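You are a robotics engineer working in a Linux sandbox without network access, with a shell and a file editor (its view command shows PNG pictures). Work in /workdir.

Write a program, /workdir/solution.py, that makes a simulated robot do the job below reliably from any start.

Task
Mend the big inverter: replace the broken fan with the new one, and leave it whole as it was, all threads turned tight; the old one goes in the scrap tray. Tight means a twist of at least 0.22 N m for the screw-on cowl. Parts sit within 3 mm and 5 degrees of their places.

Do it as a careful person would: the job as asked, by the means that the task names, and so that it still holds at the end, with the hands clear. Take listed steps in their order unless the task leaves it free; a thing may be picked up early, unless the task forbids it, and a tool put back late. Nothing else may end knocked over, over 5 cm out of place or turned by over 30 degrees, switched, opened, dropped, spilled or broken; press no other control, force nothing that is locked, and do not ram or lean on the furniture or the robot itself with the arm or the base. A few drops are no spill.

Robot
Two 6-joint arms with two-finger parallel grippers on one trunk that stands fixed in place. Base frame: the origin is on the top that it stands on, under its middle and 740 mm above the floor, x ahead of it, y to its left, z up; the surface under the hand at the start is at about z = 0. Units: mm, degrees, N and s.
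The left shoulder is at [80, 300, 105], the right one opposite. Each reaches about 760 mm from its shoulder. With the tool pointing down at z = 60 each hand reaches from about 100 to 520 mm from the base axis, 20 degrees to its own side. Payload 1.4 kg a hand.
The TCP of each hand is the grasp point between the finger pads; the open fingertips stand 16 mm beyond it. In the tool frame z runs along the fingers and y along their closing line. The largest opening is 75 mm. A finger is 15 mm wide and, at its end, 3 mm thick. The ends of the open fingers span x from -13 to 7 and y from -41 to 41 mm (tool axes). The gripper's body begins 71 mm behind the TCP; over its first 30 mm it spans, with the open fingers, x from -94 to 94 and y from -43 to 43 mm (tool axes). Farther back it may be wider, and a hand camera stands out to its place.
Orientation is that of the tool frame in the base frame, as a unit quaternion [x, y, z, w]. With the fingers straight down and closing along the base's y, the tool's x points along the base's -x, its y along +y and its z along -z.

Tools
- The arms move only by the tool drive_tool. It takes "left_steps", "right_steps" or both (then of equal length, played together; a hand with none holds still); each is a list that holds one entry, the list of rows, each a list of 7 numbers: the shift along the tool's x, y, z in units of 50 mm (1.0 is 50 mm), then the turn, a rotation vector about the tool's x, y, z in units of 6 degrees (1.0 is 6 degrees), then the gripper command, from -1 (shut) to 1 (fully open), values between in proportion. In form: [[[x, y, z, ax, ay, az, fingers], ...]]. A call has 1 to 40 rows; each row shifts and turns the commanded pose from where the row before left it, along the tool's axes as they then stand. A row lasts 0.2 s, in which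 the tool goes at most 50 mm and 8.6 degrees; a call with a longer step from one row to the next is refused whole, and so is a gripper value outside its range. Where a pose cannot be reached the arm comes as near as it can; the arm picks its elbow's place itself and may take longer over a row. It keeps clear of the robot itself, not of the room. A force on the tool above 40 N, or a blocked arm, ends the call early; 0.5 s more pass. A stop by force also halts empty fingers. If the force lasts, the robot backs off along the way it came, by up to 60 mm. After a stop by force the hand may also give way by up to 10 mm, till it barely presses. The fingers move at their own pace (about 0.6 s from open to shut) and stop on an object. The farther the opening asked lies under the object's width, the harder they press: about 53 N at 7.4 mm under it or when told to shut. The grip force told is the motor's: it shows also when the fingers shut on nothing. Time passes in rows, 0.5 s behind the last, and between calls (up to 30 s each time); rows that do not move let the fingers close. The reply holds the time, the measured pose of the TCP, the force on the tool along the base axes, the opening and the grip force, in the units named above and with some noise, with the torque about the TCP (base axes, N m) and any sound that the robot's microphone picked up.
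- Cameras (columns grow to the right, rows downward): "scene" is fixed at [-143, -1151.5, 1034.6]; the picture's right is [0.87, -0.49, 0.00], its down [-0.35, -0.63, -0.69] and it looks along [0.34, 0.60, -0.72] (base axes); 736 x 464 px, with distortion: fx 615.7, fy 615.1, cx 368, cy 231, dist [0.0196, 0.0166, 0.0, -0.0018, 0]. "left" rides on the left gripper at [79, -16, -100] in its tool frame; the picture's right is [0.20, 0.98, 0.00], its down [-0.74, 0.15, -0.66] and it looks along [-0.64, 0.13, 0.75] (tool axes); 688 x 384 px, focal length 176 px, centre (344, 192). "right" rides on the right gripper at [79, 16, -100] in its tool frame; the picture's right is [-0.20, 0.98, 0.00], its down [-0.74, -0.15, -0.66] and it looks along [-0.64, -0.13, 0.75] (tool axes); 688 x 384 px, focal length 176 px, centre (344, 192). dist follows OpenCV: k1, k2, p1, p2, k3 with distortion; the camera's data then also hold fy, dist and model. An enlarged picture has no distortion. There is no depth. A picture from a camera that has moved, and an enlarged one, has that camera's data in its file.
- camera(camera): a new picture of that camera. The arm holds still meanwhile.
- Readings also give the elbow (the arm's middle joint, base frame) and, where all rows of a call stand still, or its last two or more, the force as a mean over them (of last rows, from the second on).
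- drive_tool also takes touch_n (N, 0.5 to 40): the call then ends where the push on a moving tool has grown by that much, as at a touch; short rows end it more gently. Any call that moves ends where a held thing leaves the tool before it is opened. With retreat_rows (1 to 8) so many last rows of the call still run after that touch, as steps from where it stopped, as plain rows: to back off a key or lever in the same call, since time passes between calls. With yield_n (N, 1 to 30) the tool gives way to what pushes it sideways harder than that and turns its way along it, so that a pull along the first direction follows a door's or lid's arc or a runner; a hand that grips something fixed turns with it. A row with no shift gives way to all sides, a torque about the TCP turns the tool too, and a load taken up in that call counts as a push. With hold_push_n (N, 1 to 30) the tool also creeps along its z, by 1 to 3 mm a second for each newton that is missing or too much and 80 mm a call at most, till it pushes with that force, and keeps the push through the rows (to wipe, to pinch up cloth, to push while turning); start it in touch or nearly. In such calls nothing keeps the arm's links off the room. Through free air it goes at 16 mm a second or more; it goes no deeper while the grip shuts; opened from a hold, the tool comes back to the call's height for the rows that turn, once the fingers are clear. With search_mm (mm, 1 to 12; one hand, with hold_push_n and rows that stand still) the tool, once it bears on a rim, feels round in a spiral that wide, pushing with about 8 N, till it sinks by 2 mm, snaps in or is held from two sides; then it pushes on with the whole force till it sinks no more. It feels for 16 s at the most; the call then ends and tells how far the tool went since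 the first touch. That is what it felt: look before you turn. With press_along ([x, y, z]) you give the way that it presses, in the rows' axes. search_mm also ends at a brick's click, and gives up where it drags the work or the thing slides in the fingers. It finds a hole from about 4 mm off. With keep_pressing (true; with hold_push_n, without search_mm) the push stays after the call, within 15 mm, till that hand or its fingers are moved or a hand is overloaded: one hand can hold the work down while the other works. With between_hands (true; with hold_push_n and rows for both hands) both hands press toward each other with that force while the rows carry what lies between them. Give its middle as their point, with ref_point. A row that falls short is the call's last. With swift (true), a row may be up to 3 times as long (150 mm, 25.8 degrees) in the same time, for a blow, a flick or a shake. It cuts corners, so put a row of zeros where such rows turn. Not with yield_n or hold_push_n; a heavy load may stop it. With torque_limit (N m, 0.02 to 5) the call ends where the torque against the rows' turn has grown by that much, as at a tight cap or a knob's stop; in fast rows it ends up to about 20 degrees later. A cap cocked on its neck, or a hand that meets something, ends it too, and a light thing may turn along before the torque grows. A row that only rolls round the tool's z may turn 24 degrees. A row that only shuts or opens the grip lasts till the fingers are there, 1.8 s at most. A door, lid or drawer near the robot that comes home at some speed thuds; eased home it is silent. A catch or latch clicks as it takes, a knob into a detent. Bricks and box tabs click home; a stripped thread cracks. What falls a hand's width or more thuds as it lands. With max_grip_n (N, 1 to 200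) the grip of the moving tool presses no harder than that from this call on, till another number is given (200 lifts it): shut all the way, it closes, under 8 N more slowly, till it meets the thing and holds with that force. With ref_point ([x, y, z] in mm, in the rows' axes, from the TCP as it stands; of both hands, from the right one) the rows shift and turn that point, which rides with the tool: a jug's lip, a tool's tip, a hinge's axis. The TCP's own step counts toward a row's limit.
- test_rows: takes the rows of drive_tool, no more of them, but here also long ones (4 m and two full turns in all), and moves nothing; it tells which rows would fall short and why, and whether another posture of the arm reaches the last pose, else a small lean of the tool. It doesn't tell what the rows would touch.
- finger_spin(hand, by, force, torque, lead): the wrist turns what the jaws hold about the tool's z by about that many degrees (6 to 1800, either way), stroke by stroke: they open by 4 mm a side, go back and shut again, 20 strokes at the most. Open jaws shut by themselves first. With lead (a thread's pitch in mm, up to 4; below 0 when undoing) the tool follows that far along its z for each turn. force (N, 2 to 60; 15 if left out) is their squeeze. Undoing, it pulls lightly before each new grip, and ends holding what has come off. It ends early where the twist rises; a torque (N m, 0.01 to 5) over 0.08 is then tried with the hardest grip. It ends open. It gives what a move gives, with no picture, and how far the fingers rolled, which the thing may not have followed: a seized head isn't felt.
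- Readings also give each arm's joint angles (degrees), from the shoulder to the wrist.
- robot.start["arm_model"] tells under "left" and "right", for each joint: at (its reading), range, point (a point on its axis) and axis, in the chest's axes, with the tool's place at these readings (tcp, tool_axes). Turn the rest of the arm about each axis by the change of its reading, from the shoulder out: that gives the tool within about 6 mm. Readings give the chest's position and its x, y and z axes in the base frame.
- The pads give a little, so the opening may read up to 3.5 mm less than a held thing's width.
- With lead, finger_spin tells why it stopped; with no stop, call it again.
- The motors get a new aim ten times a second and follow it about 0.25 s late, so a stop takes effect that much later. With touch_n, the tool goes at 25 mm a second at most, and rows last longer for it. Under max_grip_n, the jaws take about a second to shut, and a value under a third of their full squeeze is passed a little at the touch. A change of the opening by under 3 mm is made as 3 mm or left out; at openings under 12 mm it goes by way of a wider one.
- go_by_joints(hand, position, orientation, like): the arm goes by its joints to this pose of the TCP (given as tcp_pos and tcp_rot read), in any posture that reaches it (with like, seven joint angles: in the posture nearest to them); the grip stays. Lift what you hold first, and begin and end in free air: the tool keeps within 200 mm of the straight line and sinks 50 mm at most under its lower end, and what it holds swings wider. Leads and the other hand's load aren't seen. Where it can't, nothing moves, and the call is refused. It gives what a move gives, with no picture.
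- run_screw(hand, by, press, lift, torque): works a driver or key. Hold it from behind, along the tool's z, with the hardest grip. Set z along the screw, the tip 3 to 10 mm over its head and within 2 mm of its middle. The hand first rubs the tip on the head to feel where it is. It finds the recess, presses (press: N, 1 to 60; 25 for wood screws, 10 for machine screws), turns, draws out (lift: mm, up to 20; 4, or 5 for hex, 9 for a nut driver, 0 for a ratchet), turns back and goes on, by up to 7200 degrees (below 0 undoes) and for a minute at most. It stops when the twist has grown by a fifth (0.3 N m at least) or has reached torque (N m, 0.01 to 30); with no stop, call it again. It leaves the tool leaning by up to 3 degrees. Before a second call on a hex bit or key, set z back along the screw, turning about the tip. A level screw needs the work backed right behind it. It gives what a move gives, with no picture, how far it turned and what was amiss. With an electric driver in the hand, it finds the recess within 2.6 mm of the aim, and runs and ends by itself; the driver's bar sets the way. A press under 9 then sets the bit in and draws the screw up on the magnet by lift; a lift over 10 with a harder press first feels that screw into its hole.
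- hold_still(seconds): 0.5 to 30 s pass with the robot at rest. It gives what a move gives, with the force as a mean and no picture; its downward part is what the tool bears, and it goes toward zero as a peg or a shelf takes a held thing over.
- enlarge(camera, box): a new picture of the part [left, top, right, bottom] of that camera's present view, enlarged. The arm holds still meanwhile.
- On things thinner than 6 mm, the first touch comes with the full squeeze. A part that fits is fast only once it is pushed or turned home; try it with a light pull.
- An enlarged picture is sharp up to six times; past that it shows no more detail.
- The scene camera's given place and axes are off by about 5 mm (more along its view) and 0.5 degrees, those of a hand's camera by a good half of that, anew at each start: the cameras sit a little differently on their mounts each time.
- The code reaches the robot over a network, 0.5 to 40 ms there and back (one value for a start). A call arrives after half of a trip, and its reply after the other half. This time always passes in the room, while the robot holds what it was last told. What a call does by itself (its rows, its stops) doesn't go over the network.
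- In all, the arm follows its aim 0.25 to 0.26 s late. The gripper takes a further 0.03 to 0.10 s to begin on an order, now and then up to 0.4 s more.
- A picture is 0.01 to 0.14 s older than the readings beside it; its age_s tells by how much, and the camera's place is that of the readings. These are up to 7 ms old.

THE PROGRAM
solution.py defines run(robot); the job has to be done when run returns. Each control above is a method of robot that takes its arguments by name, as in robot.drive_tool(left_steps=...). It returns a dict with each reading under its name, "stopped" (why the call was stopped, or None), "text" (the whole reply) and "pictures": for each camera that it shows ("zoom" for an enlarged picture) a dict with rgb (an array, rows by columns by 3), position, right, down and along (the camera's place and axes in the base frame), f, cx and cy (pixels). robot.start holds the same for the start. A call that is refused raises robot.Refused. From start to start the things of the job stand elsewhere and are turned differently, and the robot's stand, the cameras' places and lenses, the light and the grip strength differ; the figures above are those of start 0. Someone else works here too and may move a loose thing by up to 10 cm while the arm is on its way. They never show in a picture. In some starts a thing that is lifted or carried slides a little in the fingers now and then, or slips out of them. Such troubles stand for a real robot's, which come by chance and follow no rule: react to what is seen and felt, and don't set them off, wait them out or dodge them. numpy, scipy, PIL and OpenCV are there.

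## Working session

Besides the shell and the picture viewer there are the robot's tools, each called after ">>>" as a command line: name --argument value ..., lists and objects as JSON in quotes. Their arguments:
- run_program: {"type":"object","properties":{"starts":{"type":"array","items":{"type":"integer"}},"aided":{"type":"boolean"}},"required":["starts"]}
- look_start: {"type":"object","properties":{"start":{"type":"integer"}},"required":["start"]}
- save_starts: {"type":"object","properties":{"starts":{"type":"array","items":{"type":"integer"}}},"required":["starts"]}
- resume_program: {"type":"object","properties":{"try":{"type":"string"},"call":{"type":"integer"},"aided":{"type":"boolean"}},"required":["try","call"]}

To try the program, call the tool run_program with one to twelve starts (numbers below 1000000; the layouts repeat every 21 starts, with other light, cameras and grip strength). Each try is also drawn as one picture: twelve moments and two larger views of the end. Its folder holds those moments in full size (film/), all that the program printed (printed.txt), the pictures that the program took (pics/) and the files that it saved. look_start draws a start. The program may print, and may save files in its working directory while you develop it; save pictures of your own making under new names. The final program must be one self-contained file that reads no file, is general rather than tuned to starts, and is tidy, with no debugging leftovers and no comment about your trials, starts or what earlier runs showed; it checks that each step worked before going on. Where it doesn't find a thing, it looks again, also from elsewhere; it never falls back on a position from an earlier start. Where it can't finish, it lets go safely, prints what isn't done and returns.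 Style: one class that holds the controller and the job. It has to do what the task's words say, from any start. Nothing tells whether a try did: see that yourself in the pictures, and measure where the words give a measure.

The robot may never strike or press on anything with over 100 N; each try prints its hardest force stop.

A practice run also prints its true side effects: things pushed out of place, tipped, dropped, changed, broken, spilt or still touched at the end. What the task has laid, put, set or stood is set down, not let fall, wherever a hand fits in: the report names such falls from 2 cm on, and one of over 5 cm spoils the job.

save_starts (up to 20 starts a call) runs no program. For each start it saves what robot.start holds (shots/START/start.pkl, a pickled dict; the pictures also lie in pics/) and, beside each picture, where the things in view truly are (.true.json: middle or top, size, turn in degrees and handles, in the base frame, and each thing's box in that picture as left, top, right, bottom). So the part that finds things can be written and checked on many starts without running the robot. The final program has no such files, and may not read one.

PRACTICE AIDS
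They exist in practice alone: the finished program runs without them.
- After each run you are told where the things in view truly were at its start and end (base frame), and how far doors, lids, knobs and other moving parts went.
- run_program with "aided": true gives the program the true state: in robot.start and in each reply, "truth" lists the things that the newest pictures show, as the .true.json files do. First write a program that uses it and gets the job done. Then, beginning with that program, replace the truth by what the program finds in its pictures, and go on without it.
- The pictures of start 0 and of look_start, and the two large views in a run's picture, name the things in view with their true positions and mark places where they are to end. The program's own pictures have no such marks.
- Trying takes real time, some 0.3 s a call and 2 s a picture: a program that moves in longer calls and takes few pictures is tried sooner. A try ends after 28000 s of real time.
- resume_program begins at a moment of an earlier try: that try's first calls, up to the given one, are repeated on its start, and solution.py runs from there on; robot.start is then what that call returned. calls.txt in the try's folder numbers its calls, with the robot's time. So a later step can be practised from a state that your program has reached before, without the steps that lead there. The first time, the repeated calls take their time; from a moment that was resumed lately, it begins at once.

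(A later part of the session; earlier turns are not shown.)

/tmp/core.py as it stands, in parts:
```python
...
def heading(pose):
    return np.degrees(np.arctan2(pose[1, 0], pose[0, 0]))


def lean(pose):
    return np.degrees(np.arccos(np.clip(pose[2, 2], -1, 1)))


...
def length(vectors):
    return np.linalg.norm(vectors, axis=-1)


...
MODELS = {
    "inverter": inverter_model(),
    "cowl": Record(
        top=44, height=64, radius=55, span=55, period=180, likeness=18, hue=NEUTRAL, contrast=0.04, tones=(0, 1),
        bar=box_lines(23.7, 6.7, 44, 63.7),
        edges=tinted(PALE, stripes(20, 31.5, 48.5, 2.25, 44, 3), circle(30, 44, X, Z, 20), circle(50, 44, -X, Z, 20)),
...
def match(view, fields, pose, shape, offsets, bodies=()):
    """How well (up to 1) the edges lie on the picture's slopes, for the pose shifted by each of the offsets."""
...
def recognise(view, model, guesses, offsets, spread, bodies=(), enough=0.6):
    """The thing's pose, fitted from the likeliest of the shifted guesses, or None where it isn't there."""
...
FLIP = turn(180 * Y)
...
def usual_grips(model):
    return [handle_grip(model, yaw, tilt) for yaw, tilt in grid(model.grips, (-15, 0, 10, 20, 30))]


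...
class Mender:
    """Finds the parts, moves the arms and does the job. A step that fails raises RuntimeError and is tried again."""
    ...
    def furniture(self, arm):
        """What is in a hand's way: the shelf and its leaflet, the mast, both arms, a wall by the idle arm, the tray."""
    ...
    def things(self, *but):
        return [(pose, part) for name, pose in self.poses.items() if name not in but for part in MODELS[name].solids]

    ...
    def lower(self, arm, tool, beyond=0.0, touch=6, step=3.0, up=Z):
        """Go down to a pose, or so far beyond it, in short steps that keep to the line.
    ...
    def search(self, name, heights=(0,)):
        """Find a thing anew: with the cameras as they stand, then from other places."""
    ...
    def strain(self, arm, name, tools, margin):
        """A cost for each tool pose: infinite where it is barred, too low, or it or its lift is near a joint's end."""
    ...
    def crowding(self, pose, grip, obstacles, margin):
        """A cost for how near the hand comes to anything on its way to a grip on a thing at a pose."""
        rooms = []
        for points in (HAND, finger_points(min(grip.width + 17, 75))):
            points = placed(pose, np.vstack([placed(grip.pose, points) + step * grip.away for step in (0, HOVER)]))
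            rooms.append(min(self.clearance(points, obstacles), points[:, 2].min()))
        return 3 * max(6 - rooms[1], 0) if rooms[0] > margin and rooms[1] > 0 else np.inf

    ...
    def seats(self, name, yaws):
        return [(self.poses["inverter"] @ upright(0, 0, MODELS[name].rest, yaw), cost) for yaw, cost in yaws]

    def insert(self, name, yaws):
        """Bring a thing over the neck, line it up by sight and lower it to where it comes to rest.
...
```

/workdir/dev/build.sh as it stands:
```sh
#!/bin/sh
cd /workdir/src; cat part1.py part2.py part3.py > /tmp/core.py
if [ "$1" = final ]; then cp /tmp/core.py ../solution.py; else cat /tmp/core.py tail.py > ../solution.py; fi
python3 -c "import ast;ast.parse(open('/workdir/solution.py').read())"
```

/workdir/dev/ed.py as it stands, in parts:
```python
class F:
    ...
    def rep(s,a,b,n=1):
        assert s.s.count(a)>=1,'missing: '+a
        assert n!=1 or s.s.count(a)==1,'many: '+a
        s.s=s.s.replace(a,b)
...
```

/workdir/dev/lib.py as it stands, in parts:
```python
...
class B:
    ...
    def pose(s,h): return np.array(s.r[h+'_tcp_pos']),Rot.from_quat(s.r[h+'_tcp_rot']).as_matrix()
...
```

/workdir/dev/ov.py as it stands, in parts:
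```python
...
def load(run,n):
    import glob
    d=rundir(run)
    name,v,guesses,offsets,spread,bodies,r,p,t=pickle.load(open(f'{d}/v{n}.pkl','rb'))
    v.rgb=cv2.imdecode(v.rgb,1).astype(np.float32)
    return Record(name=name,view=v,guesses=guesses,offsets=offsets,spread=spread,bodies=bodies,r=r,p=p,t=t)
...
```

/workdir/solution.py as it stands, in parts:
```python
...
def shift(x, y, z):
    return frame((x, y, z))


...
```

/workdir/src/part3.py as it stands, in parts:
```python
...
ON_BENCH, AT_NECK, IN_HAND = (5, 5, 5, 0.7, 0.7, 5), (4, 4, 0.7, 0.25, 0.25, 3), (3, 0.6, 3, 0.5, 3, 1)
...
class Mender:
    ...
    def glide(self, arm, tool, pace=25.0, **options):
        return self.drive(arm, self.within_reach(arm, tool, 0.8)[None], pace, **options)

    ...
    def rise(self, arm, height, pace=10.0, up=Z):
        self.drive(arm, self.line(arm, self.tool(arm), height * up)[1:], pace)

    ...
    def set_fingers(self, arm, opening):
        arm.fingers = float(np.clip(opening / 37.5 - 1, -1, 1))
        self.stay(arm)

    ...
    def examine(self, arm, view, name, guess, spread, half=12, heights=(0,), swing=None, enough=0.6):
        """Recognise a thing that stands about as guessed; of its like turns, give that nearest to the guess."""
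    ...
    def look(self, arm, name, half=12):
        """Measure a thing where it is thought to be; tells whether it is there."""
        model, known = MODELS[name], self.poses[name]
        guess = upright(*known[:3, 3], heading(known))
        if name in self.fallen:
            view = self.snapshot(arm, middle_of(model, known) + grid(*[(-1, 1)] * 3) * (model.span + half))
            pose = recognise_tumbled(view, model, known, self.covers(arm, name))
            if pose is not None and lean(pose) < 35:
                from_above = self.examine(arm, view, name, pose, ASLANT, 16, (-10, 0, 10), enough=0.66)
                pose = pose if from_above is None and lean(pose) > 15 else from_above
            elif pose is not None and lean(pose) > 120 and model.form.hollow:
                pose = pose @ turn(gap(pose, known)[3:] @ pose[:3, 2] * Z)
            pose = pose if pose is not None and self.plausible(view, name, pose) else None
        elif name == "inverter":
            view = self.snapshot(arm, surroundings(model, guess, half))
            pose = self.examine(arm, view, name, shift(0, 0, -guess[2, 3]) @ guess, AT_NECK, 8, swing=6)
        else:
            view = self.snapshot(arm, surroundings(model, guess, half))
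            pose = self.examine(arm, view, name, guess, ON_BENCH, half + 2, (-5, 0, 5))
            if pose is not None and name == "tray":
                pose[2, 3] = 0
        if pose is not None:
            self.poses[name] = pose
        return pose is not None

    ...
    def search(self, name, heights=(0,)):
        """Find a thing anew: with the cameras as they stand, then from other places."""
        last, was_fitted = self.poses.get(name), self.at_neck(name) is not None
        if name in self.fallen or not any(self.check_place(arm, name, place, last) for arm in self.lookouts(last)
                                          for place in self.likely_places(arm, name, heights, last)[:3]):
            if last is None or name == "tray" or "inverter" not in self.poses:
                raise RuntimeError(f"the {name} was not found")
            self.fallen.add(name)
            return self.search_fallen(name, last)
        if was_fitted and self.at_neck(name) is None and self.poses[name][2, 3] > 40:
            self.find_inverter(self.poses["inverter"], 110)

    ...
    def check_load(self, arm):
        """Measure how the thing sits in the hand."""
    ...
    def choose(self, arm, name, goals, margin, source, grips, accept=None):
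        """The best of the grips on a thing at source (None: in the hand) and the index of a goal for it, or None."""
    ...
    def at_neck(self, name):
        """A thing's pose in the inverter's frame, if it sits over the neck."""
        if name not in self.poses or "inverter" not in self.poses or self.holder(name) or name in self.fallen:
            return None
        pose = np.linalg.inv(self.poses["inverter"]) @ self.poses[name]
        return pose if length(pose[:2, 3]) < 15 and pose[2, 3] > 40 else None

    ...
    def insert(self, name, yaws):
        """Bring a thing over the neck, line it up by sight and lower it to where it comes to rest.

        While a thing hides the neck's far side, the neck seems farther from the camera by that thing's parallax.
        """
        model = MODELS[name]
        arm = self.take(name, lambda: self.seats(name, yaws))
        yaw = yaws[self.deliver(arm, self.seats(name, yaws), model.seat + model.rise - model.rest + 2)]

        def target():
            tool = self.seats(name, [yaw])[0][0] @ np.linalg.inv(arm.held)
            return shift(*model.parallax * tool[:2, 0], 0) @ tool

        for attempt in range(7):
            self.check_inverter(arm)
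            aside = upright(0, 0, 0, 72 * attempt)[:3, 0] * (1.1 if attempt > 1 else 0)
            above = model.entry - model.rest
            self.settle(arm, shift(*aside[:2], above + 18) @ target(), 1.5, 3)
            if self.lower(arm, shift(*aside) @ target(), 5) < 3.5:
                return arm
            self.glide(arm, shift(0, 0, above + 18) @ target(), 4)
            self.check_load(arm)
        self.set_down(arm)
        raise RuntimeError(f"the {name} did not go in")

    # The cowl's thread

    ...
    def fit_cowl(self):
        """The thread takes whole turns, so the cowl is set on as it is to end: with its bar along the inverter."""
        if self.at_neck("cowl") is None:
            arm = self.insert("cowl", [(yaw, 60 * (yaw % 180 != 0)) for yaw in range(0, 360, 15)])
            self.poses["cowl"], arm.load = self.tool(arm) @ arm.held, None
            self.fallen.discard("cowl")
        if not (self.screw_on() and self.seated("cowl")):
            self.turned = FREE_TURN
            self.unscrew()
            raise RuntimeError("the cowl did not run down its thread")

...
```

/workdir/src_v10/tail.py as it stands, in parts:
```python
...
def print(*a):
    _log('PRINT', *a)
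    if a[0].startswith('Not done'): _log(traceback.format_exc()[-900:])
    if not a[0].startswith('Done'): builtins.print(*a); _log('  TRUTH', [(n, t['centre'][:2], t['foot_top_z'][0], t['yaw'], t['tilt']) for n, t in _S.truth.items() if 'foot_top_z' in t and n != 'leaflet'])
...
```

```bash
cd /workdir; sed -n 40,70p dev/ov.py; python3 - <<'E'
import sys; sys.path.insert(0,'/workdir/dev')
from ov import *
np.set_printoptions(precision=1,suppress=True)
for n in (56,57,58,60,61):
    s=load('063.224',n); LAST.clear(); r=recognise(s.view,MODELS['cowl'],s.guesses,s.offsets,s.spread,s.bodies)
    print(n,s.guesses[0][:3,3],[(p[:3,3],round(sh,2),c) for p,sh,c in LAST[1::2]])
    LAST.clear(); r=recognise(s.view,MODELS['cowl'],s.guesses,s.offsets[s.offsets[:,2]==0],s.spread,s.bodies)
    print('  z0',[(p[:3,3],round(sh,2),c) for p,sh,c in LAST[1::2]])
E
```

```text
    m=MODELS[s.name]; LAST.clear(); hand=s.spread[1]<1; r=recognise(s.view,m,s.guesses,s.offsets,SPREAD(s),s.bodies,0.5 if hand else 0.6); p,share,count=max(LAST[1::2],key=lambda f:f[1]*f[2]/(f[2]+6))
    return along_bar(s.view,p,m,s.bodies),r is not None,share,count
if __name__=='__main__':
    imgs=[]
    for a in sys.argv[1:]:
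        raw=a.endswith('r'); a=a.rstrip('r'); run,n=a.split(':'); s=load(run,n); pose=s.p if s.r is None else s.r; m=MODELS[s.name]
        if REDO: pose=redo(s)[0]
        im=s.view.rgb.astype(np.uint8).copy()
        if not raw:
            im=draw(s.view,pose,m,s.bodies)
            if m.bar: im=draw(s.view,pose,Record(edges=tinted(PALE,*m.bar)[::2],solids=m.solids),s.bodies,im,col=(255,255,0))
        cv2.putText(im,a+' '+s.name,(5,15),0,.5,(255,255,255),1); imgs.append(im)
    save(imgs)
56 [ 360.3 -195.    90.6] [(array([ 359.5, -195.2,   91.6]), np.float64(0.75), 98), (array([ 359.5, -195.2,   91.5]), np.float64(0.81), 109), (array([ 359.4, -195.2,   91.6]), np.float64(0.81), 106), (array([ 359.4, -195.2,   91.6]), np.float64(0.81), 106)]
  z0 [(array([ 359.5, -195.2,   91.6]), np.float64(0.75), 98), (array([ 359.5, -195.2,   91.5]), np.float64(0.81), 109), (array([ 355.8, -202.5,   92.4]), np.float64(0.29), 40), (array([ 366.2, -198.2,   90.1]), np.float64(0.22), 29)]
57 [ 359.4 -195.2   90.8] [(array([ 359.1, -195.3,   90.8]), np.float64(0.71), 87), (array([ 359.1, -195.2,   90.7]), np.float64(0.68), 82), (array([ 359.1, -195.3,   90.8]), np.float64(0.78), 96), (array([ 354. , -203.4,   98.1]), np.float64(0.78), 92)]
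  z0 [(array([ 359.1, -195.3,   90.8]), np.float64(0.71), 87), (array([ 359.1, -195.2,   90.7]), np.float64(0.68), 82), (array([ 355.5, -199.2,   89.6]), np.float64(0.28), 36), (array([ 365.7, -191.3,   90.2]), np.float64(0.27), 31)]
58 [ 354.  -203.4   97.4] [(array([ 359.2, -194.6,   90.4]), np.float64(0.76), 103), (array([ 359.2, -194.5,   90.4]), np.float64(0.74), 103), (array([ 353.3, -203.5,   98.5]), np.float64(0.79), 105), (array([ 353.3, -203.5,   98.5]), np.float64(0.79), 105)]
  z0 [(array([ 353.3, -203.5,   98.5]), np.float64(0.79), 105), (array([ 353.3, -203.5,   98.5]), np.float64(0.76), 104), (array([ 356.1, -193.7,   95.6]), np.float64(0.33), 43), (array([ 353.8, -206.9,   95.5]), np.float64(0.36), 49)]
60 [ 360.1 -193.2   88. ] [(array([ 359.4, -195.1,   90.8]), np.float64(0.77), 113), (array([ 359.4, -195.1,   90.8]), np.float64(0.78), 115), (array([ 359.3, -195.1,   90.8]), np.float64(0.74), 111), (array([ 359.4, -195.1,   90.8]), np.float64(0.77), 114)]
  z0 [(array([ 359.4, -195.1,   90.8]), np.float64(0.78), 115), (array([ 359.4, -195.1,   90.8]), np.float64(0.77), 114), (array([ 355. , -191.7,   89.6]), np.float64(0.2), 30), (array([ 368.9, -201.5,   84.5]), np.float64(0.22), 32)]
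61 [ 359.4 -195.1   90.5] [(array([ 358.9, -195.4,   90.1]), np.float64(0.83), 108), (array([ 358.9, -195.5,   90.1]), np.float64(0.79), 105), (array([ 358.9, -195.4,   90.1]), np.float64(0.83), 108), (array([ 359. , -195.4,   90.1]), np.float64(0.74), 98)]
  z0 [(array([ 358.9, -195.4,   90.1]), np.float64(0.83), 108), (array([ 358.9, -195.5,   90.1]), np.float64(0.79), 105), (array([ 360.9, -190.5,   91.2]), np.float64(0.33), 41), (array([ 353.5, -202.4,   91.5]), np.float64(0.3), 40)]
```

```bash
cd /workdir; python3 - <<'E'
import sys,pickle,glob; sys.path.insert(0,'/workdir/dev'); sys.path.insert(0,'/tmp')
from core import *
import __main__; __main__.Record=Record
np.set_printoptions(precision=1,suppress=True,linewidth=200)
for d,n in (('063_start223',333),('063_start224',407)):
    fs=sorted(glob.glob(f'runs/{d}/state*.pkl'),key=lambda f:int(f.split('state')[1][:-4])); f=[x for x in fs if int(x.split('state')[1][:-4])<=n][-1]
    m=Mender.__new__(Mender); vars(m).update(pickle.load(open(f,'rb'))); arm=m.main
    model=MODELS['cowl']; src=m.poses['cowl']; grips=usual_grips(model); goals=m.seats('cowl',[(0,0),(180,0),(15,0),(105,0)])
    print(f,heading(m.poses['inverter']),heading(src),len(arm.barred))
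    obs=m.furniture(arm)+m.things('cowl')
    for g in grips:
        if 180-lean(g.pose)<15: continue
        a=m.strain(arm,'cowl',(src@g.pose)[None],7)[0]; c=m.crowding(src,g,obs,7)
        print(g.width,round(180-lean(g.pose)),round(heading(g.pose@FLIP)),round(g.cost),'src',round(a,1),round(c,1),'goal',[(round(m.strain(arm,'cowl',(p@g.pose)[None],7)[0],1),round(m.crowding(p,g,obs,7),1)) for p,_ in goals]) if np.isfinite(a) else None
E
```

```text
runs/063_start223/state333.pkl -123.98442881656729 60.221312900092244 2
14 15 0 11 src 14.5 0 goal [(np.float64(inf), 0), (np.float64(inf), 0), (np.float64(inf), 0), (np.float64(inf), 0)]
14 15 180 11 src 16.5 0 goal [(np.float64(inf), 0), (np.float64(inf), 0), (np.float64(inf), 0), (np.float64(inf), 0)]
14 20 180 3 src 19.6 0 goal [(np.float64(inf), 0), (np.float64(inf), 0), (np.float64(inf), 0), (np.float64(inf), 0)]
48 20 -90 9 src 0.7 inf goal [(np.float64(inf), 0), (np.float64(10.4), 0), (np.float64(inf), 0), (np.float64(inf), 0)]
48 30 -90 13 src 0.5 inf goal [(np.float64(inf), 0), (np.float64(6.9), 0), (np.float64(inf), 0), (np.float64(inf), 0)]
runs/063_start224/state376.pkl -90.95513656389805 149.75094548706406 0
14 15 0 11 src 9.7 0 goal [(np.float64(inf), 0), (np.float64(inf), 0), (np.float64(inf), 0), (np.float64(inf), 0)]
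14 20 0 3 src 15.9 0 goal [(np.float64(inf), 0), (np.float64(inf), 0), (np.float64(inf), 0), (np.float64(0.6), 0)]
14 30 0 7 src 19.8 inf goal [(np.float64(inf), 0), (np.float64(inf), 0), (np.float64(inf), 0), (np.float64(0.9), 0)]
14 15 180 11 src 11.5 0 goal [(np.float64(inf), 0), (np.float64(inf), 0), (np.float64(inf), 0), (np.float64(inf), 0)]
14 20 180 3 src 15.2 0 goal [(np.float64(inf), 0), (np.float64(inf), 0), (np.float64(inf), 0), (np.float64(inf), 0)]
14 30 180 7 src 23.8 0 goal [(np.float64(inf), 0), (np.float64(inf), 0), (np.float64(inf), 0), (np.float64(inf), 0)]
48 15 -90 17 src 6.6 0 goal [(np.float64(inf), 0), (np.float64(inf), 0), (np.float64(inf), 0), (np.float64(inf), 0)]
48 20 -90 9 src 0.5 0 goal [(np.float64(inf), 0), (np.float64(3.7), 0), (np.float64(inf), 0), (np.float64(inf), 0)]
48 30 -90 13 src 0.5 inf goal [(np.float64(inf), 0), (np.float64(5.1), 0), (np.float64(inf), 0), (np.float64(inf), 0)]
```

```bash
cd /workdir; cat > /tmp/e.py <<'E'
import sys; sys.path.insert(0,'/workdir/dev')
from ed import F
with F('part3.py') as f:
    f.rep('''            arm = self.insert("cowl", [(yaw, 60 * (yaw % 180 != 0)) for yaw in range(0, 360, 15)])
''','''            yaws = [(0, 0), (180, 0)]
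            if not self.choose(self.main, "cowl", self.seats("cowl", yaws), 9, None, usual_grips(MODELS["cowl"])):
                yaws = [(yaw, 0) for yaw in range(0, 360, 15)]
            arm = self.insert("cowl", yaws)
''')
    f.rep('''        self.fallen.add(name)
        self.set_fingers(arm, 75)
        self.rise(arm, max(190''','''        self.fallen.add(name)
        arm.barred.clear()
        self.set_fingers(arm, 75)
        self.rise(arm, max(190''')
    f.rep('''            pose = self.examine(arm, view, name, guess, ON_BENCH, half + 2, (-5, 0, 5))
''','''            on_thread = name == "cowl" and self.at_neck(name) is not None
            pose = self.examine(arm, view, name, guess, ON_BENCH, half + 2, (0,) if on_thread else (-5, 0, 5))
''')
E
python3 /tmp/e.py; grep -n "barred" src/part3.py
```

```text
112:                     grip=None, measured=False, barred=[], tried=[])
318:        arm.barred.append(tool)
329:        arm.barred.pop()
685:        arm.barred.clear()
706:        """A cost for each tool pose: infinite where it is barred, too low, or it or its lift is near a joint's end."""
709:        for barred in arm.barred:
710:            usable &= abs((tools - barred) / (0.14, 0.14, 0.14, 30)).max((-1, -2)) > 1
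821:            arm.barred.clear()
920:            arm.barred.append(target)
```

```bash
cd /workdir; dev/build.sh; cat > dev/z0.py <<'E'
import sys,os; os.environ['OMP_NUM_THREADS']='1'; sys.path.insert(0,'/workdir/dev')
from ov import *
import glob,re,random
def job(a):
    run,n=a; s=load(run,n)
    if len(set(s.offsets[:,2]))!=3 or s.guesses[0][2,3]<60 or s.spread!=ON_BENCH: return None
    r=recognise(s.view,MODELS['cowl'],s.guesses,s.offsets[s.offsets[:,2]==0],s.spread,s.bodies)
    d=None if r is None or s.r is None else length(r[:3,3]-s.r[:3,3])
    return run,n,r is not None,s.r is not None,d,s.t and s.t['tilt'],round(s.guesses[0][2,3],1),None if s.r is None else round(s.r[2,3],1)
J=[]
for d in sorted(glob.glob('runs/05[1-9]_start*')+glob.glob('runs/06*_start*')):
    if not os.path.exists(d+'/log.txt'): continue
    L=open(d+'/log.txt').read()
    for m in re.finditer(r'v(\d+) cowl (\w+) <.*truth \(\[\S+, \S+\], (\S+), \S+, (\d+)',L):
        if float(m[3])>80 and (int(m[4])>1 or m[2]=='FAIL' or random.random()<.2): J.append((d[5:8]+'.'+d.split('start')[1],m[1]))
from multiprocessing import Pool
with Pool(2) as P: R=[r for r in P.map(job,J) if r]
print(len(R))
for r in R:
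    if not(r[2] and r[3]) or r[4]>.8: print(r)
E
timeout 570 python3 dev/z0.py
```

```text
386
('059.179', '74', False, False, None, 5, np.float64(94.5), None)
```

>>> run_program --starts '[235,236,237,238,239,240,241,242,243,244,245,246]' --aided true

```text
start 235: the program ran to its end; ended at 606 s after 467 calls; force stops 0; side effects: none; picture: runs/064_start235/film.png
truly, at the start (base frame, mm): big inverter middle [324.0, -163.0, 49.0], turned -51.0 degrees; new fan middle [132.0, 170.0, 21.0], turned -113.0 degrees; screw-on cowl middle [352.0, -197.0, 118.0], turned -51.0 degrees; mend scrap top [334.0, -570.0, 4.0], turned -99.0 degrees; leaflet middle [654.0, -164.0, 203.0], turned -87.0 degrees; scrap tray middle [334.0, -570.0, 15.0], turned -99.0 degrees
truly, at the end (base frame, mm): big inverter middle [324.0, -163.0, 49.0], turned -51.0 degrees; screw-on cowl middle [352.0, -197.0, 118.0], turned -51.0 degrees; broken fan middle [334.0, -572.0, 25.0], turned -9.0 degrees; mend scrap top [334.0, -570.0, 4.0], turned -99.0 degrees; scrap tray middle [334.0, -570.0, 15.0], turned -99.0 degrees

start 236: the program ran to its end; ended at 585 s after 485 calls; force stops 0; side effects: none; picture: runs/064_start236/film.png
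truly, at the start (base frame, mm): big inverter middle [356.0, -313.0, 49.0], turned -137.0 degrees; new fan middle [307.0, -90.0, 21.0], turned 26.0 degrees; screw-on cowl middle [323.0, -344.0, 118.0], turned -130.0 degrees; mend scrap top [273.0, -618.0, 4.0], turned -114.0 degrees; leaflet middle [648.0, -319.0, 203.0], turned -89.0 degrees; scrap tray middle [273.0, -618.0, 15.0], turned -114.0 degrees
truly, at the end (base frame, mm): big inverter middle [356.0, -313.0, 49.0], turned -137.0 degrees; screw-on cowl middle [323.0, -344.0, 118.0], turned -137.0 degrees; broken fan middle [274.0, -620.0, 25.0], turned 156.0 degrees; mend scrap top [273.0, -618.0, 4.0], turned -114.0 degrees; scrap tray middle [273.0, -618.0, 15.0], turned -114.0 degrees; leaflet middle [648.0, -319.0, 203.0], turned -89.0 degrees

start 237: the program ran to its end; ended at 628 s after 507 calls; force stops 0; side effects: none; picture: runs/064_start237/film.png
truly, at the start (base frame, mm): big inverter middle [344.0, -263.0, 49.0], turned -73.0 degrees; new fan middle [334.0, -36.0, 21.0], turned -41.0 degrees; screw-on cowl middle [357.0, -306.0, 118.0], turned -73.0 degrees; mend scrap top [256.0, -532.0, 4.0], turned -81.0 degrees; scrap tray middle [256.0, -532.0, 15.0], turned -81.0 degrees; leaflet middle [658.0, -331.0, 203.0], turned -92.0 degrees
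truly, at the end (base frame, mm): big inverter middle [344.0, -263.0, 49.0], turned -73.0 degrees; new fan middle [357.0, -306.0, 76.0], turned -73.0 degrees; screw-on cowl middle [357.0, -306.0, 118.0], turned 107.0 degrees; broken fan middle [256.0, -528.0, 25.0], turned -51.0 degrees; mend scrap top [257.0, -532.0, 4.0], turned -81.0 degrees; scrap tray middle [257.0, -532.0, 15.0], turned -81.0 degrees; leaflet middle [658.0, -331.0, 203.0], turned -92.0 degrees

start 238: the program ran to its end; ended at 586 s after 482 calls; force stops 0; side effects: none; picture: runs/064_start238/film.png
truly, at the start (base frame, mm): big inverter middle [323.0, -196.0, 49.0], turned -158.0 degrees; new fan middle [133.0, 89.0, 21.0], turned -63.0 degrees; screw-on cowl middle [282.0, -213.0, 118.0], turned -154.0 degrees; mend scrap top [210.0, -457.0, 4.0], turned -124.0 degrees; leaflet middle [657.0, -190.0, 203.0], turned -91.0 degrees; scrap tray middle [210.0, -457.0, 15.0], turned -124.0 degrees
truly, at the end (base frame, mm): big inverter middle [323.0, -196.0, 49.0], turned -158.0 degrees; screw-on cowl middle [282.0, -213.0, 118.0], turned -158.0 degrees; broken fan middle [210.0, -456.0, 25.0], turned 145.0 degrees; mend scrap top [210.0, -457.0, 4.0], turned -124.0 degrees; scrap tray middle [210.0, -457.0, 15.0], turned -124.0 degrees

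start 239: the program ran to its end; ended at 627 s after 497 calls; force stops 0; side effects: none; picture: runs/064_start239/film.png
truly, at the start (base frame, mm): big inverter middle [243.0, -153.0, 49.0], turned -78.0 degrees; new fan middle [460.0, 61.0, 21.0], turned -74.0 degrees; screw-on cowl middle [252.0, -197.0, 118.0], turned -77.0 degrees; mend scrap top [435.0, -467.0, 4.0], turned -127.0 degrees; scrap tray middle [435.0, -467.0, 15.0], turned -127.0 degrees; leaflet middle [658.0, -163.0, 203.0], turned -92.0 degrees
truly, at the end (base frame, mm): big inverter middle [243.0, -153.0, 49.0], turned -78.0 degrees; new fan middle [252.0, -197.0, 76.0], turned -77.0 degrees; screw-on cowl middle [252.0, -197.0, 118.0], turned -78.0 degrees; broken fan middle [436.0, -466.0, 25.0], turned -127.0 degrees; mend scrap top [435.0, -467.0, 4.0], turned -127.0 degrees; scrap tray middle [435.0, -467.0, 15.0], turned -127.0 degrees

start 240: the program ran to its end; ended at 734 s after 624 calls; force stops 0; side effects: none; picture: runs/064_start240/film.png
truly, at the start (base frame, mm): big inverter middle [344.0, -149.0, 49.0], turned -96.0 degrees; new fan middle [99.0, 9.0, 21.0], turned 87.0 degrees; screw-on cowl middle [339.0, -194.0, 118.0], turned -96.0 degrees; mend scrap top [297.0, -566.0, 4.0], turned -53.0 degrees; leaflet middle [645.0, -235.0, 203.0], turned -93.0 degrees; scrap tray middle [297.0, -566.0, 15.0], turned -53.0 degrees
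truly, at the end (base frame, mm): big inverter middle [344.0, -149.0, 49.0], turned -96.0 degrees; screw-on cowl middle [339.0, -194.0, 118.0], turned -96.0 degrees; broken fan middle [296.0, -564.0, 25.0], turned 126.0 degrees; mend scrap top [297.0, -566.0, 4.0], turned -53.0 degrees; scrap tray middle [297.0, -566.0, 15.0], turned -53.0 degrees; leaflet middle [645.0, -235.0, 203.0], turned -93.0 degrees
Setback: the filter did not go in.

start 241: the program ran to its end; ended at 609 s after 474 calls; force stops 0; side effects: none; picture: runs/064_start241/film.png
truly, at the start (base frame, mm): big inverter middle [277.0, -156.0, 49.0], turned -162.0 degrees; new fan middle [299.0, 188.0, 21.0], turned -85.0 degrees; screw-on cowl middle [234.0, -170.0, 118.0], turned -162.0 degrees; mend scrap top [422.0, -478.0, 4.0], turned -72.0 degrees; scrap tray middle [422.0, -478.0, 15.0], turned -72.0 degrees; leaflet middle [646.0, -137.0, 203.0], turned -89.0 degrees
truly, at the end (base frame, mm): big inverter middle [277.0, -156.0, 49.0], turned -162.0 degrees; new fan middle [234.0, -170.0, 76.0], turned -162.0 degrees; screw-on cowl middle [234.0, -170.0, 118.0], turned -162.0 degrees; broken fan middle [423.0, -477.0, 25.0], turned 108.0 degrees; mend scrap top [422.0, -478.0, 4.0], turned -72.0 degrees; scrap tray middle [422.0, -478.0, 15.0], turned -72.0 degrees

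start 242: the program ran to its end; ended at 775 s after 640 calls; force stops 0; side effects: none; picture: runs/064_start242/film.png
truly, at the start (base frame, mm): big inverter middle [402.0, 321.0, 49.0], turned -89.0 degrees; new fan middle [190.0, 200.0, 21.0], turned 48.0 degrees; screw-on cowl middle [403.0, 276.0, 118.0], turned -89.0 degrees; mend scrap top [414.0, -150.0, 4.0], turned -72.0 degrees; scrap tray middle [414.0, -150.0, 15.0], turned -72.0 degrees
truly, at the end (base frame, mm): big inverter middle [402.0, 321.0, 49.0], turned -89.0 degrees; screw-on cowl middle [403.0, 276.0, 118.0], turned -89.0 degrees; broken fan middle [417.0, -150.0, 25.0], turned -163.0 degrees; mend scrap top [414.0, -150.0, 4.0], turned -72.0 degrees; scrap tray middle [414.0, -150.0, 15.0], turned -72.0 degrees; leaflet middle [650.0, 179.0, 203.0], turned -89.0 degrees

start 243: the program ran to its end; ended at 666 s after 511 calls; force stops 0; side effects: none; picture: runs/064_start243/film.png
truly, at the start (base frame, mm): big inverter middle [359.0, -201.0, 49.0], turned -92.0 degrees; new fan middle [121.0, -170.0, 21.0], turned 103.0 degrees; screw-on cowl middle [358.0, -246.0, 118.0], turned -91.0 degrees; mend scrap top [296.0, -593.0, 4.0], turned -76.0 degrees; scrap tray middle [296.0, -593.0, 15.0], turned -76.0 degrees
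truly, at the end (base frame, mm): big inverter middle [359.0, -201.0, 49.0], turned -92.0 degrees; screw-on cowl middle [358.0, -246.0, 118.0], turned -92.0 degrees; broken fan middle [295.0, -591.0, 25.0], turned 104.0 degrees; mend scrap top [296.0, -593.0, 4.0], turned -76.0 degrees; scrap tray middle [296.0, -593.0, 15.0], turned -76.0 degrees; leaflet middle [654.0, -362.0, 203.0], turned -90.0 degrees
Setback: the new fan slipped out of the hand.

start 244: the program ran to its end; ended at 770 s after 575 calls; force stops 0; side effects: none; picture: runs/064_start244/film.png
truly, at the start (base frame, mm): big inverter middle [280.0, -311.0, 49.0], turned -124.0 degrees; new fan middle [309.0, -71.0, 21.0], turned -132.0 degrees; screw-on cowl middle [255.0, -348.0, 118.0], turned -124.0 degrees; mend scrap top [227.0, -573.0, 4.0], turned -55.0 degrees; leaflet middle [649.0, -361.0, 203.0], turned -87.0 degrees; scrap tray middle [227.0, -573.0, 15.0], turned -55.0 degrees
truly, at the end (base frame, mm): big inverter middle [280.0, -311.0, 49.0], turned -124.0 degrees; screw-on cowl middle [255.0, -348.0, 118.0], turned 55.0 degrees; broken fan middle [225.0, -571.0, 25.0], turned -145.0 degrees; mend scrap top [227.0, -573.0, 4.0], turned -55.0 degrees; scrap tray middle [227.0, -573.0, 15.0], turned -55.0 degrees; leaflet middle [649.0, -361.0, 203.0], turned -87.0 degrees
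Setback: the cowl slipped out of the hand.

start 245: the program ran to its end; ended at 678 s after 513 calls; force stops 0; side effects: none; picture: runs/064_start245/film.png
truly, at the start (base frame, mm): big inverter middle [358.0, -151.0, 49.0], turned -91.0 degrees; new fan middle [298.0, 196.0, 21.0], turned 77.0 degrees; screw-on cowl middle [358.0, -196.0, 118.0], turned -91.0 degrees; mend scrap top [365.0, -539.0, 4.0], turned -119.0 degrees; scrap tray middle [365.0, -539.0, 15.0], turned -119.0 degrees; leaflet middle [657.0, -87.0, 203.0], turned -93.0 degrees
truly, at the end (base frame, mm): big inverter middle [358.0, -151.0, 49.0], turned -91.0 degrees; new fan middle [358.0, -196.0, 76.0], turned 89.0 degrees; screw-on cowl middle [358.0, -196.0, 118.0], turned -91.0 degrees; broken fan middle [366.0, -539.0, 25.0], turned 151.0 degrees; mend scrap top [365.0, -539.0, 4.0], turned -119.0 degrees; scrap tray middle [365.0, -539.0, 15.0], turned -119.0 degrees
Setback: the old fan slipped out of the hand.

start 246: the program ran to its end; ended at 602 s after 499 calls; force stops 0; side effects: none; picture: runs/064_start246/film.png
truly, at the start (base frame, mm): big inverter middle [422.0, -299.0, 49.0], turned -94.0 degrees; new fan middle [396.0, -97.0, 21.0], turned -176.0 degrees; screw-on cowl middle [420.0, -344.0, 118.0], turned -94.0 degrees; mend scrap top [225.0, -608.0, 4.0], turned -117.0 degrees; scrap tray middle [225.0, -608.0, 15.0], turned -117.0 degrees
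truly, at the end (base frame, mm): big inverter middle [422.0, -299.0, 49.0], turned -94.0 degrees; screw-on cowl middle [420.0, -344.0, 118.0], turned -95.0 degrees; broken fan middle [229.0, -606.0, 25.0], turned -117.0 degrees; mend scrap top [225.0, -608.0, 4.0], turned -117.0 degrees; scrap tray middle [225.0, -608.0, 15.0], turned -117.0 degrees; leaflet middle [656.0, -277.0, 203.0], turned -90.0 degrees
```

```bash
cd /workdir; f=runs/064_start240/log.txt; grep -m1 -n "errors" $f | cut -c1-50; grep "errors" $f | tail -1 | cut -c1-300; n=$(grep -n "STEP fit_filter" $f | head -1 | cut -d: -f1); tail -n +$n $f | grep -E " v[0-9]+ |lower|PRINT|clasp|STEP|^\[[0-9]+\] +=\ -?[0-9]" | cut -c1-200 | head -75
```

```text
34:[23]     errors [ 0.   0.1  0.1  1.8  1.4 -0.5 
[40]     errors [ 0.  -0.   0.2  1.8  1.8  0.5  8.4  5.   0.1  0.6  0.4  0.2 -0.1  0.1  0. ] tips [-0.6 -0.8  9.6] rms [0.19, 0.08, 0.22, 0.09, 0.08, 0.12] <342.3 -192.4 86.0 y83.5 l0.0>
[303] STEP fit_filter real 507s
[309]       v43 filter OK <155.9 -141.3 2.7 y-89.9 l0.5> 0.92 127  truth ([154.0, -146.0], 0.0, -89.0, 0)
[310]   lower right <154.7 -142.4 42.6 y30.1 l9.8>
[315]    = -0.20
[315]   clasp right filter grip(w17 c1 phi10)
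[319]       v44 filter OK <158.7 -137.0 38.0 y-90.3 l0.8> 0.88 97 ('slid', array([ 0.7,  0.3,  0.2, -0.1,  0.3,  0. ])) truth ([157.0, -142.0], 34.0, -89.0, 1)
[323]      v45 filter OK <340.9 -193.7 120.4 y-96.7 l1.5> 0.90 101 ('slid', array([ 1.3, -0.3,  4.6,  0.3,  0.5, -1.2])) truth ([339.0, -196.0], 118.0, -96.0, 2)
[324]      v46 inverter OK <342.3 -191.3 0.8 y-96.2 l0.1> 0.98 89  truth ([344.0, -149.0], 0.0, -96.0, 0)
[325]  lower right <340.3 -192.8 130.1 y22.5 l11.0> 5
[333]   = 12.22
[335]      v47 filter OK <343.9 -188.8 116.3 y-96.1 l1.9> 0.90 100 ('slid', array([-0.1,  0.9, -0.2, -1.5, -0.1,  0.1])) truth ([341.0, -191.0], 114.0, -95.0, 2)
[336]      v48 inverter OK <343.1 -191.6 0.6 y-96.3 l0.2> 0.99 95  truth ([344.0, -149.0], 0.0, -96.0, 0)
[337]  lower right <341.3 -192.8 129.7 y22.5 l10.8> 5
[348]   = 7.56
[350]      v49 filter FAIL <342.2 -192.1 122.1 y-96.4 l1.5> 0.37 41 ('slid', array([ 1.3, -0.4, -6.8,  0.5, -1.3,  0.1])) truth ([343.0, -194.0], 109.0, -96.0, 6)
[351]      v50 inverter OK <343.4 -192.0 0.6 y-96.4 l0.1> 0.96 92  truth ([344.0, -149.0], 0.0, -96.0, 0)
[352]  lower right <340.5 -192.3 129.7 y22.4 l10.8> 5
[362]   = 8.25
[364]      v51 filter FAIL <347.1 -191.2 122.3 y-95.2 l12.9> 0.38 43 ('slid', array([ -2.1,  -0.3,  -6.3,  -0. , -12.5,  -1. ])) truth ([345.0, -194.0], 109.0, -97.0, 6)
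[365]      v52 inverter OK <343.1 -191.4 0.4 y-96.4 l0.2> 0.96 92  truth ([344.0, -149.0], 0.0, -96.0, 0)
[368]  lower right <340.1 -193.4 129.5 y22.5 l10.9> 5
[378]   = 9.73
[380]      v53 filter FAIL <341.3 -191.4 120.9 y-95.7 l1.0> 0.39 42 ('slid', array([ 2.3,  0.3, -6.1,  0.4,  1.4, -1.1])) truth ([343.0, -194.0], 110.0, -96.0, 5)
[381]      v54 inverter OK <343.0 -191.3 0.6 y-96.3 l0.1> 0.95 92  truth ([344.0, -149.0], 0.0, -96.0, 0)
[382]  lower right <341.3 -193.5 129.7 y22.6 l10.9> 5
[391]   = 10.96
[393]      v55 filter FAIL <344.2 -191.7 120.2 y-96.0 l2.7> 0.44 49 ('slid', array([-0.1, -0.6, -4.7,  0.8, -2.2, -0.2])) truth ([343.0, -194.0], 110.0, -96.0, 5)
[394]      v56 inverter OK <342.5 -191.8 0.9 y-96.3 l0.2> 0.95 91  truth ([344.0, -149.0], 0.0, -96.0, 0)
[395]  lower right <341.8 -193.0 130.0 y22.6 l10.8> 5
[405]   = 9.92
[407]      v57 filter FAIL <340.0 -193.6 122.3 y-94.2 l1.5> 0.46 50 ('slid', array([ 2.9, -0.2, -6.7, -0.1, -0.9, -2.2])) truth ([342.0, -195.0], 111.0, -96.0, 5)
[408]      v58 inverter OK <343.0 -191.0 0.6 y-96.2 l0.3> 0.98 92  truth ([344.0, -149.0], 0.0, -96.0, 0)
[409]  lower right <341.4 -191.4 129.7 y22.6 l10.9> 5
[420]   = 6.42
[422]      v59 filter OK <347.8 -189.4 117.0 y-96.6 l9.5> 0.92 100 ('slid', array([-5. , -0.7, -0.5,  1.4, -9.3,  0.4])) truth ([343.0, -193.0], 106.0, -96.0, 10)
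[427]       v60 filter OK <156.6 -139.8 71.5 y-59.6 l0.2> 0.91 101 ('slid', array([ 0.2, -0. ,  0. ,  0. ,  0.3,  0.1])) truth ([154.0, -144.0], 68.0, -59.0, 1)
[427]    lower right <155.6 -140.6 43.1 y59.3 l1.9> 20
[441]     = 2.30
[445]        v61 filter OK <154.4 -141.3 3.0 y-59.9 l0.5> 0.94 136  truth ([153.0, -146.0], 0.0, -59.0, 0)
[445] PRINT Setback: the filter did not go in.
[450]       v62 filter OK <155.4 -140.7 2.3 y-59.8 l0.5> 0.93 124  truth ([153.0, -146.0], 0.0, -59.0, 0)
[451]   lower right <154.2 -141.8 42.1 y30.1 l9.8>
[456]    = -0.42
[456]   clasp right filter grip(w17 c1 phi10)
[460]       v63 filter OK <156.6 -135.5 37.6 y-59.8 l1.1> 0.88 92 ('slid', array([ 0.3,  0.2, -0.3,  0.1, -0.1, -0.1])) truth ([155.0, -141.0], 34.0, -59.0, 1)
[465]      v64 filter OK <343.3 -191.3 123.1 y-96.2 l0.4> 0.96 100 ('slid', array([-0. ,  0. ,  0. , -0. , -0.1, -0. ])) truth ([341.0, -193.0], 122.0, -96.0, 0)
[466]      v65 inverter OK <342.6 -192.9 0.5 y-96.4 l0.2> 0.98 91  truth ([344.0, -149.0], 0.0, -96.0, 0)
[467]  lower right <340.8 -192.4 124.4 y-6.5 l9.8> 5
[480]   = 0.44
[487]      v66 inverter OK <342.5 -191.8 1.4 y-96.3 l0.2> 0.82 101  truth ([344.0, -149.0], 0.0, -96.0, 0)
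[488]      v67 filter OK <342.3 -192.5 86.4 y-96.6 l0.1> 0.95 131  truth ([340.0, -194.0], 85.0, -96.0, 0)
[488] PRINT Done: put the filter back.
[488] STEP fit_cowl real 736s
[495]       v68 cowl OK <230.2 -393.0 0.9 y29.8 l0.7> 0.94 140  truth ([231.0, -394.0], 0.0, -149.0, 0)
[496]   lower right <229.0 -389.4 65.8 y-59.9 l20.2>
[501]    = 0.12
[501]   clasp right cowl grip(w48 c9 phi20)
[505]       v69 cowl OK <235.0 -397.3 44.0 y29.4 l1.0> 0.93 99 ('slid', array([-1.1,  0.2,  0. ,  0.1, -0. ,  0.2])) truth ([235.0, -398.0], 41.0, -150.0, 1)
[510]      v70 cowl OK <342.5 -192.9 132.2 y83.6 l0.3> 0.91 97 ('slid', array([ 0.1, -0. , -0.1,  0. ,  0. ,  0. ])) truth ([339.0, -194.0], 132.0, -95.0, 0)
[511]      v71 inverter OK <343.6 -193.3 0.5 y-96.4 l0.2> 1.00 55  truth ([344.0, -149.0], 0.0, -96.0, 0)
[514]  lower right <339.3 -192.6 157.1 y-6.2 l20.3> 5
[525]   = -1.27
[533]      v72 cowl OK <341.9 -192.4 91.6 y-115.3 l0.1> 0.92 118  truth ([339.0, -194.0], 91.0, -115.0, 0)
[534]  clasp right cowl grip(w14 c3 phi20)
[542]      v73 cowl OK <341.6 -192.3 90.9 y156.6 l0.2> 0.86 102  truth ([339.0, -194.0], 91.0, 157.0, 0)
[544]  clasp right cowl grip(w48 c9 phi20)
[552]      v74 cowl OK <341.6 -192.4 90.0 y65.5 l0.1> 0.91 120  truth ([339.0, -194.0], 90.0, 66.0, 0)
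[554]  clasp right cowl grip(w14 c3 phi20)
[562]      v75 cowl OK <341.7 -192.1 89.0 y-24.1 l0.1> 0.92 110  truth ([339.0, -194.0], 89.0, -23.0, 0)
[563]  clasp right cowl grip(w48 c9 phi20)
[572]      v76 cowl OK <341.7 -192.3 88.6 y-113.6 l0.1> 0.89 120  truth ([339.0, -194.0], 88.0, -113.0, 0)
[574]  clasp right cowl grip(w14 c3 phi20)
[583]      v77 cowl OK <341.5 -192.3 87.7 y155.4 l0.1> 0.89 108  truth ([339.0, -194.0], 88.0, 156.0, 0)
[586]  clasp right cowl grip(w48 c9 phi20)
[595]      v78 cowl OK <341.6 -192.1 87.1 y66.2 l0.1> 0.88 118  truth ([339.0, -194.0], 87.0, 67.0, 0)grep: warning: stray \ before white space
```

```bash
cd /workdir; cat > dev/ins.py <<'E'
import re,glob
n=0
for d in sorted(glob.glob('runs/05[1-9]_start*')+glob.glob('runs/06*_start*')):
    try: L=open(d+'/log.txt').read().split('\n')
    except: continue
    seq=None
    for i,l in enumerate(L):
        m=re.match(r'\[\d+\] insert (.*) \S+',l) or re.match(r'\[\d+\] insert (\w+ ?\w*) \(',l)
        if m: seq=[m[1][:7]]; n+=1; continue
        if seq is None: continue
        if re.match(r'\[\d+\]  lower .* 5$',l): seq.append('L')
        m=re.match(r'\[\d+\]   = (-?[\d.]+)$',l)
        if m and seq[-1]=='L': seq[-1]=f'L{float(m[1]):.0f}'
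        m=re.search(r"v\d+ .* (OK|FAIL) <.*'slid'",l)
        if m: seq.append(m[1][0].lower())
        if re.match(r'\[\d+\] (PRINT|  ?= (left|right))',l) or re.match(r'\[\d+\]  = (left|right)',l):
            if sum(s[0]=='L' for s in seq)>1 or 'f' in seq: print(d[5:],' '.join(seq),l[5:50].strip() if 'PRINT' in l else '')
            seq=None
print(n)
E
python3 dev/ins.py
```

```text
051_start105 new fan o f L0 
051_start105 filter  o o L12 o L7 o L0 
051_start106 cowl o o L6 o L-1 
051_start107 cowl o o L6 o L5 o L5 o L-1 
051_start108 new fan o f L0 
051_start108 filter  o o L12 o L13 o L1 
051_start108 cowl o o L5 o L6 o L-1 
051_start110 filter  o o L13 o L0 
051_start111 filter  o o L7 o L0 
051_start111 cowl o o L5 o L5 o L-1 
051_start113 cowl o o L6 o L5 o L-1 
052_start116 filter  o o L13 o L13 o L1 
052_start117 filter  f f o o L0 
052_start119 filter  o o L12 o L11 o L1 
052_start120 cowl f f f f o o L-1 
052_start121 cowl f f f f f f o o L5 o L4 o L-2 
052_start122 filter  o o L12 o L13 o L0 
052_start123 new fan f PRINT Setback: the new fan slipped out of th
052_start123 new fan f f o o L-1 
052_start125 new fan o f L-1 
052_start125 filter  f f f f o o L0 
052_start126 new fan f f o o o o L-1 
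052_start126 filter  o o L12 o L0 
052_start126 cowl f f o o o o L-1 
053_start127 new fan o f L-0 
053_start132 filter  o o L13 o L0 
053_start134 cowl o o L5 o L5 o L-1 
053_start136 cowl o o L5 o L5 o L-1 
053_start137 new fan o o o f L-1 
053_start138 filter  o o L13 o L13 o L0 
056_start140 cowl o o L5 o L4 o L-1 
056_start146 new fan o f L3 
057_start151 cowl o o L6 o L2 
057_start153 cowl o o L5 o L2 
057_start154 filter  o o L13 o L1 
057_start154 cowl o o L6 o L0 
057_start155 cowl o o L6 o L-1 
057_start157 cowl o o L6 o L5 o L6 o L-1 
057_start158 cowl o o L6 o L-1 
057_start160 filter  o o L12 o L7 o L0 
057_start160 cowl o o L4 o L-1 
057_start161 cowl o o L5 o L4 o L-2 
057_start162 filter  o o L7 o L-1 
059_start178 cowl o o L6 o L-1 
059_start179 cowl o o L5 o L2 
059_start180 new fan o f L2 
059_start181 cowl o o L6 o L5 o L-2 
059_start185 new fan o o o o o f L-1 
059_start186 cowl o o L5 o L-1 
060_start189 new fan o f L-0 
060_start190 new fan o f L-1 
060_start194 new fan o f L-1 
060_start195 filter  o o L13 o L1 
060_start197 cowl o o L5 o L-1 
061_start200 filter  o o L11 o L0 
061_start202 cowl o o L6 o L-1 
061_start207 new fan o f L-0 
063_start227 filter  o o L12 o L1 
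063_start234 new fan o f L-1 
064_start240 filter  o o L12 o L8 f L8 f L10 f L11 f L10 f L6 o o PRINT Setback: the filter did not go in.
410
```

```bash
cd /workdir; cat > /tmp/e.py <<'E'
import sys; sys.path.insert(0,'/workdir/dev')
from ed import F
with F('part3.py') as f:
    f.rep('''            self.glide(arm, shift(0, 0, above + 18) @ target(), 4)
            self.check_load(arm)
''','''            self.glide(arm, shift(0, 0, above + 18) @ target(), 4)
            was_measured = arm.measured
            self.check_load(arm)
            if was_measured and not arm.measured:
                break
''')
E
python3 /tmp/e.py; dev/build.sh final; cp -r src src_v11; awk 'length>120' solution.py; wc -l solution.py; grep -nE "open\(|pickle|truth|import (os|sys|time)" solution.py
```

```text
1845 solution.py
```

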